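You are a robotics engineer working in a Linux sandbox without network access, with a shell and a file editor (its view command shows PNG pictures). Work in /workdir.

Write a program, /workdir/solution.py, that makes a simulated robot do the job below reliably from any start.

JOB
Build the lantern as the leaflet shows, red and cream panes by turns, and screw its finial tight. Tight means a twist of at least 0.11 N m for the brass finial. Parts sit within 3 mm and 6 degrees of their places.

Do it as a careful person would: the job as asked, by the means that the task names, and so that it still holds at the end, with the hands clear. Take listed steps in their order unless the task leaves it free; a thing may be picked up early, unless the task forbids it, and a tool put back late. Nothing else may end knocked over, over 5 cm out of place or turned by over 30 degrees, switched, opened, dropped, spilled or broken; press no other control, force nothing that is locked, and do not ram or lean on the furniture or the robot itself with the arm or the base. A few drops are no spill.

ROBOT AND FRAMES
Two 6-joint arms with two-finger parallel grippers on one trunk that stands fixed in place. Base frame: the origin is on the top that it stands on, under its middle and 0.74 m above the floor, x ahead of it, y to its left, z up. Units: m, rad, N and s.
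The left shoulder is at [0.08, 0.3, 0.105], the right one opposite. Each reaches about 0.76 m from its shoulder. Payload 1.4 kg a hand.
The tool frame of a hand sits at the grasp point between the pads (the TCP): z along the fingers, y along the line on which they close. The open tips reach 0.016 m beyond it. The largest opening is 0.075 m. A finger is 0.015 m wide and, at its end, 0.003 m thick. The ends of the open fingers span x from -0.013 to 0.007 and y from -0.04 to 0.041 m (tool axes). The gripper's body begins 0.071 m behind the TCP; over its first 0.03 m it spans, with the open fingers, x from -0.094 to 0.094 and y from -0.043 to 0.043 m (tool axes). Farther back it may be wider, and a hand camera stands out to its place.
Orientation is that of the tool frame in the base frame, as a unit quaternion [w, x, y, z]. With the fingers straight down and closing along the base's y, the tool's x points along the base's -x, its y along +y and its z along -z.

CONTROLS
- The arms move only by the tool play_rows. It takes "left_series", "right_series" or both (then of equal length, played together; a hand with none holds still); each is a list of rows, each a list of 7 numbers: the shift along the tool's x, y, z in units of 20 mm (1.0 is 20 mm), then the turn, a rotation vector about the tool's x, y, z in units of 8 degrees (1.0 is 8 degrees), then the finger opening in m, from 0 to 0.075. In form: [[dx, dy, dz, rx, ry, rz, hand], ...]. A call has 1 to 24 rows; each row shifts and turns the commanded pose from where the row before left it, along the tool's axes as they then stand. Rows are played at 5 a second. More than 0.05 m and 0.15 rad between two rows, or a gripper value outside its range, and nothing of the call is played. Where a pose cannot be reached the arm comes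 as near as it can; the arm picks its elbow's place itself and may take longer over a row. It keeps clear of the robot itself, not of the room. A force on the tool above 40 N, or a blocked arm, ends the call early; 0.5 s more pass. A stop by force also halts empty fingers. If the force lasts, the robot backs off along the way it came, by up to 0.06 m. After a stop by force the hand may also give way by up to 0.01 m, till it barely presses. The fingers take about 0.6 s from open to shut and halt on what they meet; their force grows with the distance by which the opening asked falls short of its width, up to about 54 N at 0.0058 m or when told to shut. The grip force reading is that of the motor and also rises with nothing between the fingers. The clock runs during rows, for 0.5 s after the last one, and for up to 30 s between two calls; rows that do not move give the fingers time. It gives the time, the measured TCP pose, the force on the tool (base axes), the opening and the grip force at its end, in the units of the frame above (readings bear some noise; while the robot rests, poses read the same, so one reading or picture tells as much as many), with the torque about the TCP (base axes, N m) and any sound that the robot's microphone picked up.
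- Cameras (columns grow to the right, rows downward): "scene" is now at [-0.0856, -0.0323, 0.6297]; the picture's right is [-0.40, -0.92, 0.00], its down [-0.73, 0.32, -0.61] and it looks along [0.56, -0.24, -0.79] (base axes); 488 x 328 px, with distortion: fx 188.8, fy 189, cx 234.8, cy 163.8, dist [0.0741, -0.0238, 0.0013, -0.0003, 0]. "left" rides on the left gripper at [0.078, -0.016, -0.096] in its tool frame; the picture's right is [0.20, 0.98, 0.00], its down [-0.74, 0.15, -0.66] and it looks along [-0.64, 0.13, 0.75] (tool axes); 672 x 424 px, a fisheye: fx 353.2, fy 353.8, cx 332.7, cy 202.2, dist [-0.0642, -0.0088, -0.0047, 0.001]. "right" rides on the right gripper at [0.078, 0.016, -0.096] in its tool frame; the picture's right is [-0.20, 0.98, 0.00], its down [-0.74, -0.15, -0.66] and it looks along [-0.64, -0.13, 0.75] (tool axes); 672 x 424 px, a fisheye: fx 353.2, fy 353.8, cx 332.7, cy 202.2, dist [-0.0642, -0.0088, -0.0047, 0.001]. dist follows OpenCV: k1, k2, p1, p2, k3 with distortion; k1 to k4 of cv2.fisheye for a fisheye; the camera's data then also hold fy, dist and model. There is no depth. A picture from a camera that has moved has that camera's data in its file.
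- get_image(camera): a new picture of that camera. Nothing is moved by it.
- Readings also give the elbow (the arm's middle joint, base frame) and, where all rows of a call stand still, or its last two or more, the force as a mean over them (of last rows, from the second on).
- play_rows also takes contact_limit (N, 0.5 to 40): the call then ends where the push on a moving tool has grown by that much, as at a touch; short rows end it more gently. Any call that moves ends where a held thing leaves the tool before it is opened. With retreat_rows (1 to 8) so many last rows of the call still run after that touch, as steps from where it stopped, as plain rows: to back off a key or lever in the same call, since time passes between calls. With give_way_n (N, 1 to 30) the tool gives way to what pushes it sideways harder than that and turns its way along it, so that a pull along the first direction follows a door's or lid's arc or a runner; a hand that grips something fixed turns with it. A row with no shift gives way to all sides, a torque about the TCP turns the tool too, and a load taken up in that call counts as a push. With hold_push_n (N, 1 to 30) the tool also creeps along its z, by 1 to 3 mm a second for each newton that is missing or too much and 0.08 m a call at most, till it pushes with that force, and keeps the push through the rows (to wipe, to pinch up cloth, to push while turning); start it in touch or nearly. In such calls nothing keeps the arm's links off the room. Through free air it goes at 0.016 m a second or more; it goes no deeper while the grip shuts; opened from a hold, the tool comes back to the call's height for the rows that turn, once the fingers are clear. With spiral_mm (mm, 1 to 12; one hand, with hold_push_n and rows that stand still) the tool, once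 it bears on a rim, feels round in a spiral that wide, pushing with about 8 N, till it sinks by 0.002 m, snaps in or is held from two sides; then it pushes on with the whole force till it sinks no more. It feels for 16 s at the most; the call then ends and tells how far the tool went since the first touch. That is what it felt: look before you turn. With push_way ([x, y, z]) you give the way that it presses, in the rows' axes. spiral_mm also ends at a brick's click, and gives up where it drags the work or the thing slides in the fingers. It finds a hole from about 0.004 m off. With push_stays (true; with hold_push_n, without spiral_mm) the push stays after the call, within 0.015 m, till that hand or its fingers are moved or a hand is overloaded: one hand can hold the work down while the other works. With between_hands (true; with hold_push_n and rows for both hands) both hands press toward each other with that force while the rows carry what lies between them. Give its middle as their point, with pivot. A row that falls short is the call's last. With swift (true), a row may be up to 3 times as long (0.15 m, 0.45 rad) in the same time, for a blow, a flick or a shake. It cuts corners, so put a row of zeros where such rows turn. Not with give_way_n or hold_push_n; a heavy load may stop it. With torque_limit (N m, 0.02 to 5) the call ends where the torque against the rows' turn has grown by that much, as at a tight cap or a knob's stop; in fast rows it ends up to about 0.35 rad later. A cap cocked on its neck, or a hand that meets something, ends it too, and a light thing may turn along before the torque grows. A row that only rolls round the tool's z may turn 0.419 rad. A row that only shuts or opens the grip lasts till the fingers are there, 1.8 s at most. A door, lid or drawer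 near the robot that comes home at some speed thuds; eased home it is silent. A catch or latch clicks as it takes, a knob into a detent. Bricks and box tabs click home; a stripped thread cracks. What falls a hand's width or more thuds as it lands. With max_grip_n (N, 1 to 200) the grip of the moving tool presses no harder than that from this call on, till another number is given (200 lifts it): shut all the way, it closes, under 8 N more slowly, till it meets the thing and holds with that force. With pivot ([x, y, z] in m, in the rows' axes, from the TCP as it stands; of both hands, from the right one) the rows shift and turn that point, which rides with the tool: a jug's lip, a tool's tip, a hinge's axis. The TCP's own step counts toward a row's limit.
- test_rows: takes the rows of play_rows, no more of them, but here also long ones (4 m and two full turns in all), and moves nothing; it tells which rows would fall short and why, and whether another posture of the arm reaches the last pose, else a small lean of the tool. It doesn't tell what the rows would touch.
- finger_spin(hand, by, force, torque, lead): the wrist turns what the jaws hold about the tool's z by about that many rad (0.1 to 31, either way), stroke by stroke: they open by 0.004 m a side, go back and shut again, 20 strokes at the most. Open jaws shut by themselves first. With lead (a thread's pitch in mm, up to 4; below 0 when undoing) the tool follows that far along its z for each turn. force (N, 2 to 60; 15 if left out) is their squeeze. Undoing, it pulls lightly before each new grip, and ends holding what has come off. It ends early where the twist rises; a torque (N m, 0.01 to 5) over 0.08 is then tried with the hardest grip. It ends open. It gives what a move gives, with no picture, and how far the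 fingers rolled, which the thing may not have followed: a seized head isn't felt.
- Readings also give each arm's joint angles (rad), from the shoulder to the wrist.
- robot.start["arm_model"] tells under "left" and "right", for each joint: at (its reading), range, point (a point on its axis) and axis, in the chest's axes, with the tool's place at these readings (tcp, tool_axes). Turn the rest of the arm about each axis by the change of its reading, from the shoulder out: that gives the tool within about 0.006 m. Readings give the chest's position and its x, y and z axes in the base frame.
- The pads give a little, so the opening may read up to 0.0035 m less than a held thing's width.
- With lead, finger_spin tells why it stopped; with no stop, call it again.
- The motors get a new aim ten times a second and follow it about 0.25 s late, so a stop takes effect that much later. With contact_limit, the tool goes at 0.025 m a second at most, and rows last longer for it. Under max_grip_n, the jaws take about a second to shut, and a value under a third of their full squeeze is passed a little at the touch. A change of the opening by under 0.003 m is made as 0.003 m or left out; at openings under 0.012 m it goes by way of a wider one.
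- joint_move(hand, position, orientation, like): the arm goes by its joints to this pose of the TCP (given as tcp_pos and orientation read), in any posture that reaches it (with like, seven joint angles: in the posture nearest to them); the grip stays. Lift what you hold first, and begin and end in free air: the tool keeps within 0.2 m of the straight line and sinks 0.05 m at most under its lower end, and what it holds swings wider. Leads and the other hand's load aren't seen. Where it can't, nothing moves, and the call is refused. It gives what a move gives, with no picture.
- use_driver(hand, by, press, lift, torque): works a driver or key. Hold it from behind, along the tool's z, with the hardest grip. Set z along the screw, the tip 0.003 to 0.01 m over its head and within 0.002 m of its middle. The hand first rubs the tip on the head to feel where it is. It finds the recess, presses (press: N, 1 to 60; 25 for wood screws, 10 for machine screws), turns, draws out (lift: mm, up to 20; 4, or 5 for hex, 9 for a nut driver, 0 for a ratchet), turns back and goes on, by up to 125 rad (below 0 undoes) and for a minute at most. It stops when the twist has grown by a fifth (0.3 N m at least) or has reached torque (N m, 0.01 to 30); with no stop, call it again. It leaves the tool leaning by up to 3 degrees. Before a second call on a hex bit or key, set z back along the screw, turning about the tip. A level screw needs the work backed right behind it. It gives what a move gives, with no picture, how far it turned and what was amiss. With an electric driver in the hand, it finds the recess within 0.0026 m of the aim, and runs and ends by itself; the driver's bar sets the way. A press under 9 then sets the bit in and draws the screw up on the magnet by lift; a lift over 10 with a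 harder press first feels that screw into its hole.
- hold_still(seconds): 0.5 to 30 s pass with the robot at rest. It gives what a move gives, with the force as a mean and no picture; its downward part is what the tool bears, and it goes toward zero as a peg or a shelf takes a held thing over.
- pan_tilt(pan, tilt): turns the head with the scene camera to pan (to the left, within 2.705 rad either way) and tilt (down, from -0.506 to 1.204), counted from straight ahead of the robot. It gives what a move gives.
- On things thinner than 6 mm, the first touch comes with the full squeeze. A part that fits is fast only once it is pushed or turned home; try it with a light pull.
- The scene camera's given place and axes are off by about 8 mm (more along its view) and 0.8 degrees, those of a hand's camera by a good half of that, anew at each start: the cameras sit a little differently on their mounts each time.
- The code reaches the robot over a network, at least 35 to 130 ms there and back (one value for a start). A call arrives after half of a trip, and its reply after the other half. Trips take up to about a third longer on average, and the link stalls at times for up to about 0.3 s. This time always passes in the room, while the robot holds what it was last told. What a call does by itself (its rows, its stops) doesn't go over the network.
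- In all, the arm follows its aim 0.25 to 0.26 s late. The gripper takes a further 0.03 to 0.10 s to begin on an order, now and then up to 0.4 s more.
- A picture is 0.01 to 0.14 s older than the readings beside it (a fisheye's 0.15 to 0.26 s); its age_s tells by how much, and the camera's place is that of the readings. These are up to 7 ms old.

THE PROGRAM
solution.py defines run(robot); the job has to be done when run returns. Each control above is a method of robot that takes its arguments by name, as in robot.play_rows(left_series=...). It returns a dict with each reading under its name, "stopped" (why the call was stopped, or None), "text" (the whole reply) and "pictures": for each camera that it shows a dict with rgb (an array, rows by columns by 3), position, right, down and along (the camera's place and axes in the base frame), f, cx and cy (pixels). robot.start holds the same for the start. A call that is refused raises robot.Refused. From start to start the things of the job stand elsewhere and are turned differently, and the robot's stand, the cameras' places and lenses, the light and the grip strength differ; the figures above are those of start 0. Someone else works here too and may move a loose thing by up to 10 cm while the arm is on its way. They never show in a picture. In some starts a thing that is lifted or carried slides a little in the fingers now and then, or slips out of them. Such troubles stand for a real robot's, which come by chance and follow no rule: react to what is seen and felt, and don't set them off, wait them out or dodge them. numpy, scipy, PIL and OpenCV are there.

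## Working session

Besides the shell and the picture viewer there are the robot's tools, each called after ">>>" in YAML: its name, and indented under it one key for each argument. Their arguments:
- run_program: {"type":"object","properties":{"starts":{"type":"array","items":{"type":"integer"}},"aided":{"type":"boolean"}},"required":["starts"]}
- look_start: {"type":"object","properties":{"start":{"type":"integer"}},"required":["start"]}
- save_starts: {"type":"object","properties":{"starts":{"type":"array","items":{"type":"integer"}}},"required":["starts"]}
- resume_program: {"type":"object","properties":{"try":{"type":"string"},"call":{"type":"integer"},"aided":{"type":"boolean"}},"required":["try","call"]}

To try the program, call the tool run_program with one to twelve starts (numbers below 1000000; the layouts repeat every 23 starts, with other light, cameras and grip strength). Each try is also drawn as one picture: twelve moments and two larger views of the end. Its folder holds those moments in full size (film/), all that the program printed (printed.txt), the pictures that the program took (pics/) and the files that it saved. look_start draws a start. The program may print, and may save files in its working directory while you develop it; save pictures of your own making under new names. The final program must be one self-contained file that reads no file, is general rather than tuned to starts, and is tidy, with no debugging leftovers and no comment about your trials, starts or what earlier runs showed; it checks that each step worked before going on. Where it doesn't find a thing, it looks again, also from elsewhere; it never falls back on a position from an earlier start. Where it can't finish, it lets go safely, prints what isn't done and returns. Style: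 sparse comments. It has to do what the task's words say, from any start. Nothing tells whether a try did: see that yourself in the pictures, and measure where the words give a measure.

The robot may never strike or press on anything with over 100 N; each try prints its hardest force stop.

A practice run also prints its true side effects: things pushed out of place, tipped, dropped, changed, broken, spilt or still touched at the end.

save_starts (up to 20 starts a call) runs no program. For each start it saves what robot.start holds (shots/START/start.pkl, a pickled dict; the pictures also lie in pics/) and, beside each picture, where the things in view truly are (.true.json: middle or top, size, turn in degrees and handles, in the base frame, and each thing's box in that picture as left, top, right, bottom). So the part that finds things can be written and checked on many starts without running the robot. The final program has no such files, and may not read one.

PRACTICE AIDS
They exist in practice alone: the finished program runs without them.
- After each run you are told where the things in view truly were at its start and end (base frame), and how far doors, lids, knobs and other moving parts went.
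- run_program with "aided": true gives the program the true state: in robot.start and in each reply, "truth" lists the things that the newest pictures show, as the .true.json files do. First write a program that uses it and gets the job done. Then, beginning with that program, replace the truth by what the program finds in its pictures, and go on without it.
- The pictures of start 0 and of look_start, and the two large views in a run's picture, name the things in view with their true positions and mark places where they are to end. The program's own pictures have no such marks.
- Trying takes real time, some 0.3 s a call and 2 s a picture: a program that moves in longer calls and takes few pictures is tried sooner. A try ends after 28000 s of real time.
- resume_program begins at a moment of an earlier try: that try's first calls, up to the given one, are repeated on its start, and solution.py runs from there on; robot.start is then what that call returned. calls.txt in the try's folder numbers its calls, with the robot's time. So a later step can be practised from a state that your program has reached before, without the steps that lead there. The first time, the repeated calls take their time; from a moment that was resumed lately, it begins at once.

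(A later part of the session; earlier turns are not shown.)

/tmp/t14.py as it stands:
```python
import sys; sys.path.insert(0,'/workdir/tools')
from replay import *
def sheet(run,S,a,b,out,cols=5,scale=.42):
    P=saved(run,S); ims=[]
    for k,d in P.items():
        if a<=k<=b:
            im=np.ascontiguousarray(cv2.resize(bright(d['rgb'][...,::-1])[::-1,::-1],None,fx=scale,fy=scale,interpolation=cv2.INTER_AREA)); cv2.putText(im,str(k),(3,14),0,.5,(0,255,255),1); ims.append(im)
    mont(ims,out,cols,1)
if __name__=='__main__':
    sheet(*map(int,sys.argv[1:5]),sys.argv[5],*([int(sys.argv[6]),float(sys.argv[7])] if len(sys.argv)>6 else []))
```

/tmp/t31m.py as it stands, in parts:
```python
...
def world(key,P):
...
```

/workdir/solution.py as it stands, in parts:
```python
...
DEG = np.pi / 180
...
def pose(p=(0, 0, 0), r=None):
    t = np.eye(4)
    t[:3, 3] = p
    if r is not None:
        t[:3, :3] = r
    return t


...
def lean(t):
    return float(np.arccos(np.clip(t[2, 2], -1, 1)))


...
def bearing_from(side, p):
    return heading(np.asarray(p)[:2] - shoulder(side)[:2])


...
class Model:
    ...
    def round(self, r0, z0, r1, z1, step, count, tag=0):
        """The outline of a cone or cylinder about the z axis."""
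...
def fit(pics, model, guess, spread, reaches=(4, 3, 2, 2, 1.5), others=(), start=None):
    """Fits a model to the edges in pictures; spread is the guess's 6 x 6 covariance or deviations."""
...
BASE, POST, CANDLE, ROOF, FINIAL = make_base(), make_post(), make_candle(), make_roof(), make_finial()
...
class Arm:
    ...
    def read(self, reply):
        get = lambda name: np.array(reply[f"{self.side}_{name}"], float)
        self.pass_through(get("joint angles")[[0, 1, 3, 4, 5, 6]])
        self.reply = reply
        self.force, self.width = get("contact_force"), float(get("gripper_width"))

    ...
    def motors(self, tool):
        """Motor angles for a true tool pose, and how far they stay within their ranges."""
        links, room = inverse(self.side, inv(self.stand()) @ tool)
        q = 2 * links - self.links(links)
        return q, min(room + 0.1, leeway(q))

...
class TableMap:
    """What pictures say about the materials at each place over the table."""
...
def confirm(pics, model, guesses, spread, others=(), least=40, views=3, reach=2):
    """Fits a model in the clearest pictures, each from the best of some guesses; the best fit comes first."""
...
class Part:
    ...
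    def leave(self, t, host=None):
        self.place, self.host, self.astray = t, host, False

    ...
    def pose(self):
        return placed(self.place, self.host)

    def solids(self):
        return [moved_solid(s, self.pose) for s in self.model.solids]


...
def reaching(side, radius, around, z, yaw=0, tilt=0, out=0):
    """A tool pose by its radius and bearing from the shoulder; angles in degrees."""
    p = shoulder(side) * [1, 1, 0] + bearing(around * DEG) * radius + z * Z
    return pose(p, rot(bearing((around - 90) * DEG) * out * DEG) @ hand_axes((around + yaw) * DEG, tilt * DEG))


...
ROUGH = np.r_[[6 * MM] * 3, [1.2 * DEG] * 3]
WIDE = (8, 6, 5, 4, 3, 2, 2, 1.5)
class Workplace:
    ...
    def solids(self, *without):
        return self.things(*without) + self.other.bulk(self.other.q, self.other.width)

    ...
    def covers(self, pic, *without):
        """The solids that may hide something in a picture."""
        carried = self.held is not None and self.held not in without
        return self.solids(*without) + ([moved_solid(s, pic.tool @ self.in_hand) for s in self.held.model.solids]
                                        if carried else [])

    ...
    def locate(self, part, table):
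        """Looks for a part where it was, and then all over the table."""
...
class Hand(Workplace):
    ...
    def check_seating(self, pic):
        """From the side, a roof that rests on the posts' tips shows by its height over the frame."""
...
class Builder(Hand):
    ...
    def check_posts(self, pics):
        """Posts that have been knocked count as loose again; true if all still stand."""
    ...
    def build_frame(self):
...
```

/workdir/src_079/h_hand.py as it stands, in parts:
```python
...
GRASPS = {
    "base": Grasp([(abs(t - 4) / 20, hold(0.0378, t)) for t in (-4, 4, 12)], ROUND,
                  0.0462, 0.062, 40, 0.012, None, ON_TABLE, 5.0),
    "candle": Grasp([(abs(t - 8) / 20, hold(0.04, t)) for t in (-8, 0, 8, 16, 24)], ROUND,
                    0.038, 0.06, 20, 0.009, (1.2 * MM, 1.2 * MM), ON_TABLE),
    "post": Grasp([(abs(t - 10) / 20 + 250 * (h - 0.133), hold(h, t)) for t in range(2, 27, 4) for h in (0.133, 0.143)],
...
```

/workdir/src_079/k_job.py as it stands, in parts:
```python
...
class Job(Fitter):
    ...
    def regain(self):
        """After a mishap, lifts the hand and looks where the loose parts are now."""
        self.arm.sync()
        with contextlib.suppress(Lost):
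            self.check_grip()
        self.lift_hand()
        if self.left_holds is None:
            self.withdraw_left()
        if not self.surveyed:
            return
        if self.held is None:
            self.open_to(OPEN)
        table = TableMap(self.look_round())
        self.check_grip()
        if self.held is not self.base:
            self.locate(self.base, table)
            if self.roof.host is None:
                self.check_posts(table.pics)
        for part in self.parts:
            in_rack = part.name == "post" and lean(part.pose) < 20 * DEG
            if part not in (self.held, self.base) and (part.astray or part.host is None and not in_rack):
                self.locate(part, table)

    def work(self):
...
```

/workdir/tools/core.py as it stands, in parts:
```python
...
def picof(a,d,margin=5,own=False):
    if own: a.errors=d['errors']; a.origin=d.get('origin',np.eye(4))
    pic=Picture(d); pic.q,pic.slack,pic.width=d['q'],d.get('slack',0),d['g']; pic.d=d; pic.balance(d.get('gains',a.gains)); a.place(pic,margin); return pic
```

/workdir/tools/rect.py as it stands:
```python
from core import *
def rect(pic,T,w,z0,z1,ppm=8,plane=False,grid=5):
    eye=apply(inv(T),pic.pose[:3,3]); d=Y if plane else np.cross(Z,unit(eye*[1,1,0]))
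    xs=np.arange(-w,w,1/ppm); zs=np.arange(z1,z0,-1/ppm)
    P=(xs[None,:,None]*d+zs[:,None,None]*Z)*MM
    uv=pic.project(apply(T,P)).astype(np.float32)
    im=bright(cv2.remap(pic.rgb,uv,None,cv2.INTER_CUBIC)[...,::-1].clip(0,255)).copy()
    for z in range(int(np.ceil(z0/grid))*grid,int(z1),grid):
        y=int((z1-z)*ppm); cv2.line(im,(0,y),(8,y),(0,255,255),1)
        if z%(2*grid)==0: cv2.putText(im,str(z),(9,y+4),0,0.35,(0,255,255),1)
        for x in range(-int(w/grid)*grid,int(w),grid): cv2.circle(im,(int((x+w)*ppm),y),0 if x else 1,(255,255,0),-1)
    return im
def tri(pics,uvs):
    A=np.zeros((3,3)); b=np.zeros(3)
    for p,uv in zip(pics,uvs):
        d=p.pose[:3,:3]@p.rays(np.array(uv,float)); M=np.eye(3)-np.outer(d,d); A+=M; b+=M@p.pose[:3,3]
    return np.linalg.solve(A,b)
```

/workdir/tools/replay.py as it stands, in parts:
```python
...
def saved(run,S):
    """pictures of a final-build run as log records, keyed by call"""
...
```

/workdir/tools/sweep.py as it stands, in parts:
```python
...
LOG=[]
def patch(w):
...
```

```bash
cd /workdir; python3 - <<'E'
p='src/k_job.py'; s=open(p).read()
old='''            in_rack = part.name == "post" and lean(part.pose) < 20 * DEG
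            if part not in (self.held, self.base) and (part.astray or part.host is None and not in_rack):
'''
new='''            in_rack = part.name == "post" and lean(part.pose) < 20 * DEG
            on_frame = part is self.roof and part.pose[2, 3] > 0.1
            if part not in (self.held, self.base) and (part.astray or part.host is None and not (in_rack or on_frame)):
'''
assert old in s; open(p,'w').write(s.replace(old,new))
E
tools/build.sh; grep -n '"roof":' src/h_hand.py
cat > /tmp/t32.py <<'E'
exec(open('/tmp/t31m.py').read())
import sweep as SW
key=(80,202); P=saved(*key); w=world(key,P)
try: w.check_seating(picof(w.other,P[1129],10))
except Trouble as e: print(e)
print('roof',w.roof.pose[:3,3].round(4))
table=TableMap([picof(w.arm,P[k],18) for k in P if 1135<=k<=1151])
w.locate(w.base,table); print('base',w.base.pose[:3,3].round(4),w.check_posts(table.pics),[p.host is w.base for p in w.posts])
print([(f.seen,round(f.match,2)) for _,f in confirm(table.pics,ROOF,[w.roof.pose],ROUGH/3,w.solids(w.roof),20)])
pic=picof(w.arm,P[1094],0)
f=fit(pic,ROOF,w.roof.pose,GRASPS['roof'].spread,WIDE,w.covers(pic,w.roof)); print('see',f.seen,f.match,f.pose[:3,3].round(4),lean(f.pose)/DEG,flush=True)
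w.roof.leave(f.pose); SW.patch(w); SW.LOG.clear()
w.arm.q=w.arm.motors(reaching('right',.25,bearing_from('right',w.base.pose[:3,3])/DEG,.26,0,20))[0]
w.straighten_panes=lambda:None; w.check_roof=lambda:None
sd=w.set_down
def set_down(t): print('set',t[:3,3].round(3),flush=True); sd(t)
w.set_down=set_down
w.build_frame(); print(SW.LOG,w.roof.host is w.base)
E
timeout 80 python3 /tmp/t32.py 2>&1 | tail -20; cat /tmp/a.txt | tail -4; cd tools; python3 unused.py; awk 'length>120' ../solution.py | wc -l
```

```text
55:    "roof": Grasp([(abs(t - 20) / 20, hold(0.056, t, 0, yaw)) for t in (14, 20, 26, 32) for yaw in (0, 15, 30, 45)],
the roof doesn't sit in its place
roof [ 0.3156 -0.1925  0.1647]
base [ 0.3083 -0.1898  0.0005] True [True, True, True, True, True, True]
[(81, 0.19)]
see 199 0.8291457286432161 [ 0.3035 -0.191   0.1658] 0.48916137366450113
set [ 0.401 -0.014  0.   ]
Traceback (most recent call last):
  File "/tmp/t32.py", line 18, in <module>
    w.build_frame(); print(SW.LOG,w.roof.host is w.base)
    ~~~~~~~~~~~~~^^
  File "/workdir/src/i_build.py", line 587, in build_frame
    self.fill([p for p in self.panes if p.model is model], self.near_to_far(map(slot_place, slots)))
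    ~~~~~~~~~^^^^^^^^^^^^^^^^^^^^^^^^^^^^^^^^^^^^^^^^^^^^^^^^^^^^^^^^^^^^^^^^^^^^^^^^^^^^^^^^^^^^^^^
  File "/workdir/src/i_build.py", line 525, in fill
    self.install(self.next_of(parts, seat), seat)
                 ~~~~~~~~~~~~^^^^^^^^^^^^^
  File "/workdir/src/i_build.py", line 516, in next_of
    return next(handy, max(loose, key=lambda p: lean(p.pose) > 20 * DEG))
                       ~~~^^^^^^^^^^^^^^^^^^^^^^^^^^^^^^^^^^^^^^^^^^^^^^
ValueError: max() iterable argument is empty
(77, ['717 ok', '719 ok', '721 ok', '726 ok', '731 ok'])
(84, ['771 ok', '773 ok', '775 ok', '787 ok', '791 ok'])
(95, ['764 ok', '766 ok', '768 ok', '773 ok', '781 ok'])
(97, ['962 ok', '964 ok', '966 ok', '973 ok', '984 ok'])
def run
attrs set()
2918
0
```

```bash
cd /workdir; cp -r src src_081; cat src/[a-z]_*.py | cmp - solution.py && echo built; pkill -f t31
```

```text
built
```

>>> run_program:
  starts: [225]

```text
start 225: the program ran to its end; ended at 1984 s after 1104 calls; force stops 0; side effects: none; picture: runs/081_start225/film.png
truly, at the start (base frame, m): lantern base middle [0.408, -0.223, 0.016], turned 122.0 degrees; electric candle middle [0.171, -0.154, 0.033], turned -121.0 degrees; lantern post middle [0.207, 0.069, 0.075], turned -90.0 degrees; red silk pane middle [0.227, -0.382, 0.069], turned -90.0 degrees; lantern post middle [0.207, 0.023, 0.075], turned -90.0 degrees; cream silk pane middle [0.362, -0.382, 0.069], turned -90.0 degrees; lantern post middle [0.207, -0.023, 0.075], turned -90.0 degrees; red silk pane middle [0.272, -0.382, 0.069], turned -90.0 degrees; lantern post middle [0.253, 0.069, 0.075], turned -90.0 degrees; cream silk pane middle [0.407, -0.382, 0.069], turned -90.0 degrees; lantern post middle [0.253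, 0.023, 0.075], turned -90.0 degrees; red silk pane middle [0.317, -0.382, 0.069], turned -90.0 degrees; lantern post middle [0.253, -0.023, 0.075], turned -90.0 degrees; cream silk pane middle [0.452, -0.382, 0.069], turned -90.0 degrees; lantern roof middle [0.391, 0.025, 0.034], turned -97.0 degrees; model leg middle [0.367, 0.348, 0.033], turned -90.0 degrees
truly, at the end (base frame, m): lantern base middle [0.321, -0.201, 0.016], turned 141.0 degrees; electric candle middle [0.321, -0.2, 0.051], turned -130.0 degrees; lantern post middle [0.31, -0.272, 0.092], turned -178.0 degrees; red silk pane middle [0.283, -0.249, 0.084], turned -39.0 degrees; lantern post middle [0.377, -0.246, 0.092], turned -139.0 degrees; cream silk pane middle [0.26, -0.192, 0.084], turned 81.0 degrees; red silk pane middle [0.299, -0.146, 0.084], turned 21.0 degrees; lantern post middle [0.254, -0.227, 0.092], turned -132.0 degrees; cream silk pane middle [0.343, -0.259, 0.084], turned 21.0 degrees; lantern post middle [0.265, -0.156, 0.092], turned -133.0 degrees; red silk pane middle [0.379, -0.211, 0.084], turned 81.0 degrees; lantern post middle [0.333, -0.13, 0.092], turned -130.0 degrees; lantern roof middle [0.322, -0.202, 0.187], turned -99.0 degrees; brass finial middle [0.322, -0.202, 0.232], turned -138.0 degrees; model leg middle [0.319, 0.348, 0.033], turned -90.0 degrees; model leg middle [0.271, 0.348, 0.033], turned -90.0 degrees
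Setback: something is in the hand's way.
The lantern is built and its finial is tight.
```

```bash
cd /workdir; cmp solution.py runs/081_start225/solution.py && echo same; timeout 20 python3 /tmp/t14.py 80 97 690 965 /tmp/v1.png 6 .33; grep -n "in the hand's way" -B8 solution.py | head -40
```

```text
same
960-    def steer(self, tip, goal, near, tries=14):
961-        """Brings a point of the tool near a goal: across the fingers, along them, and in height."""
962-        across = unit(self.tool[:3, 1] * [1, 1, 0])
963-        axes = np.array([across, np.cross(Z, across)])
964-        axes = np.vstack([axes - np.outer(axes @ self.arc(goal), Z), Z]) / np.asarray(near)[:, None]
965-        joints, last, before = [0, 1, 3], 0.0, self.tool
966-        for _ in range(tries):
967-            if length(gap(before, self.tool)[3:]) > 2.8 * DEG:
968:                raise Trouble("something is in the hand's way")
```

View /workdir/runs/081_start225/film.png

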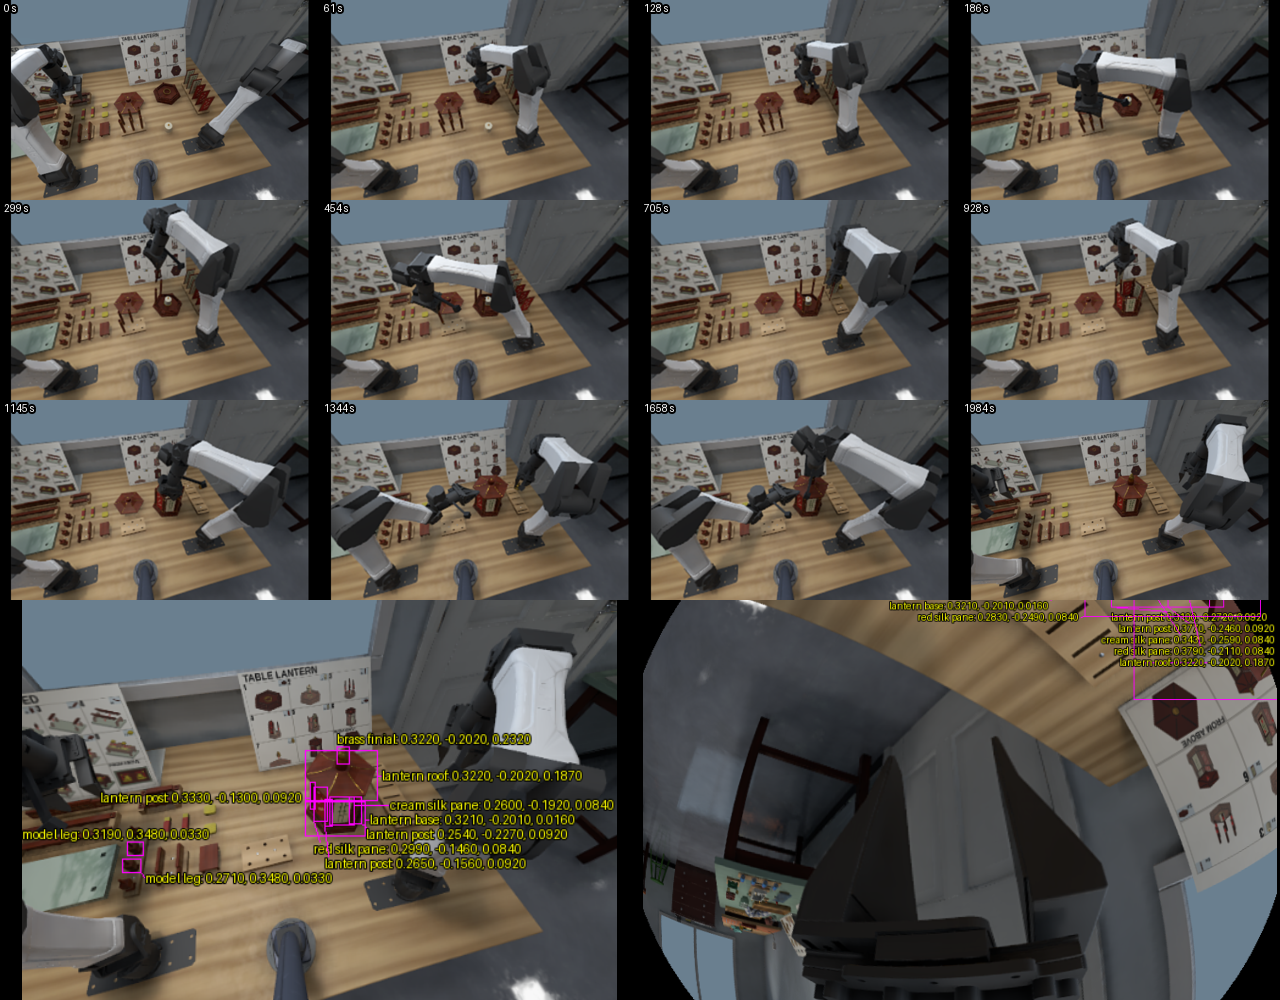

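View /tmp/v1.png

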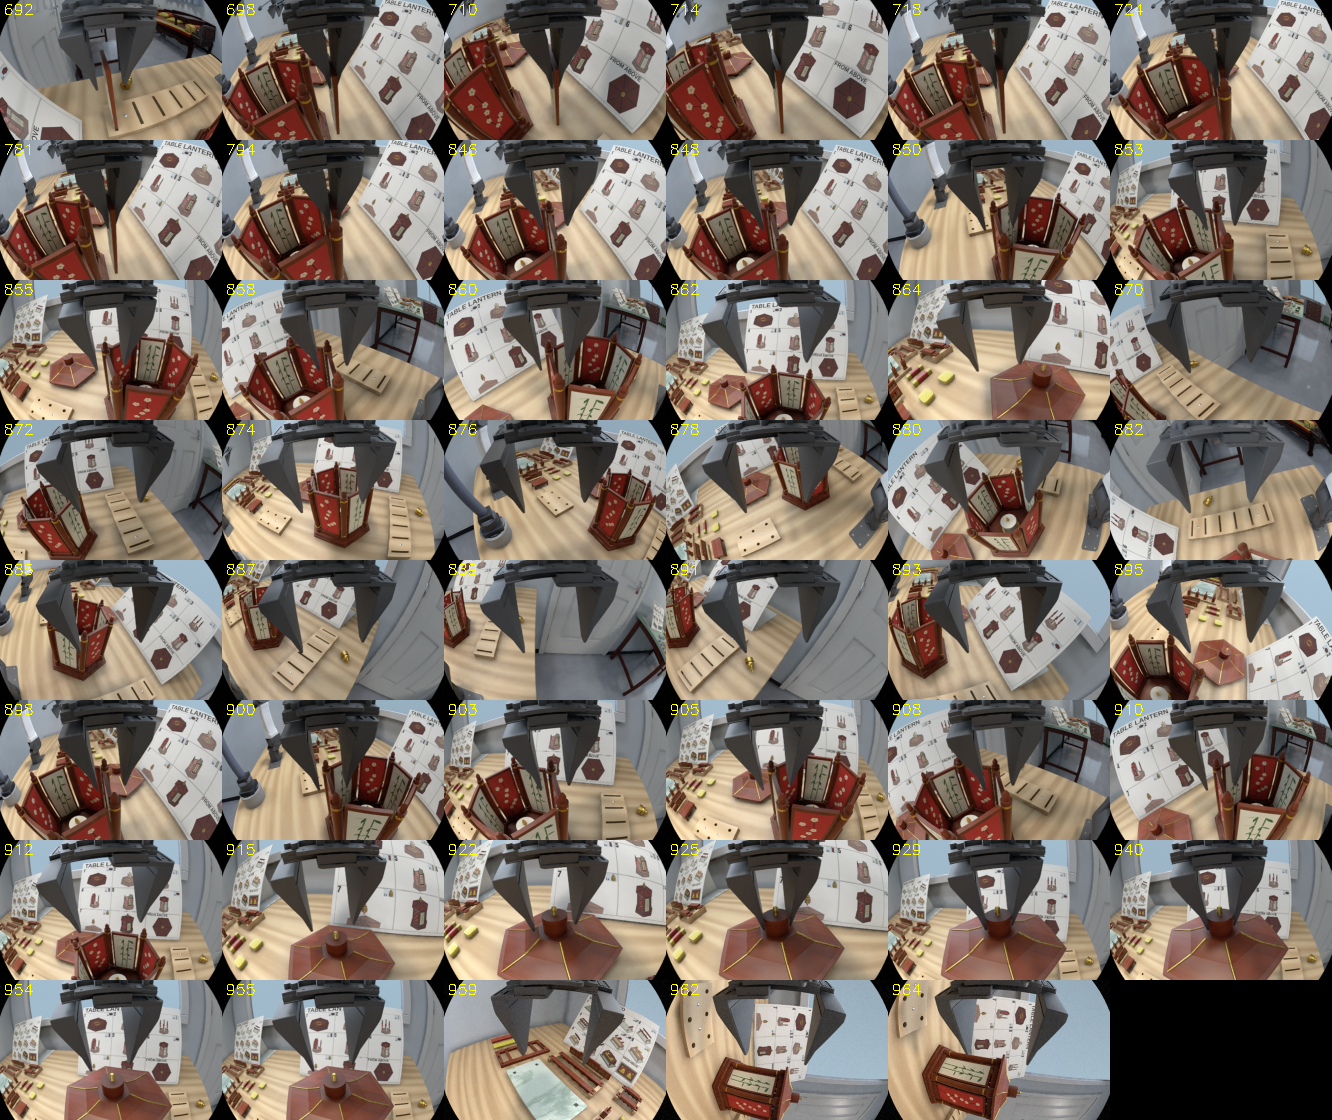

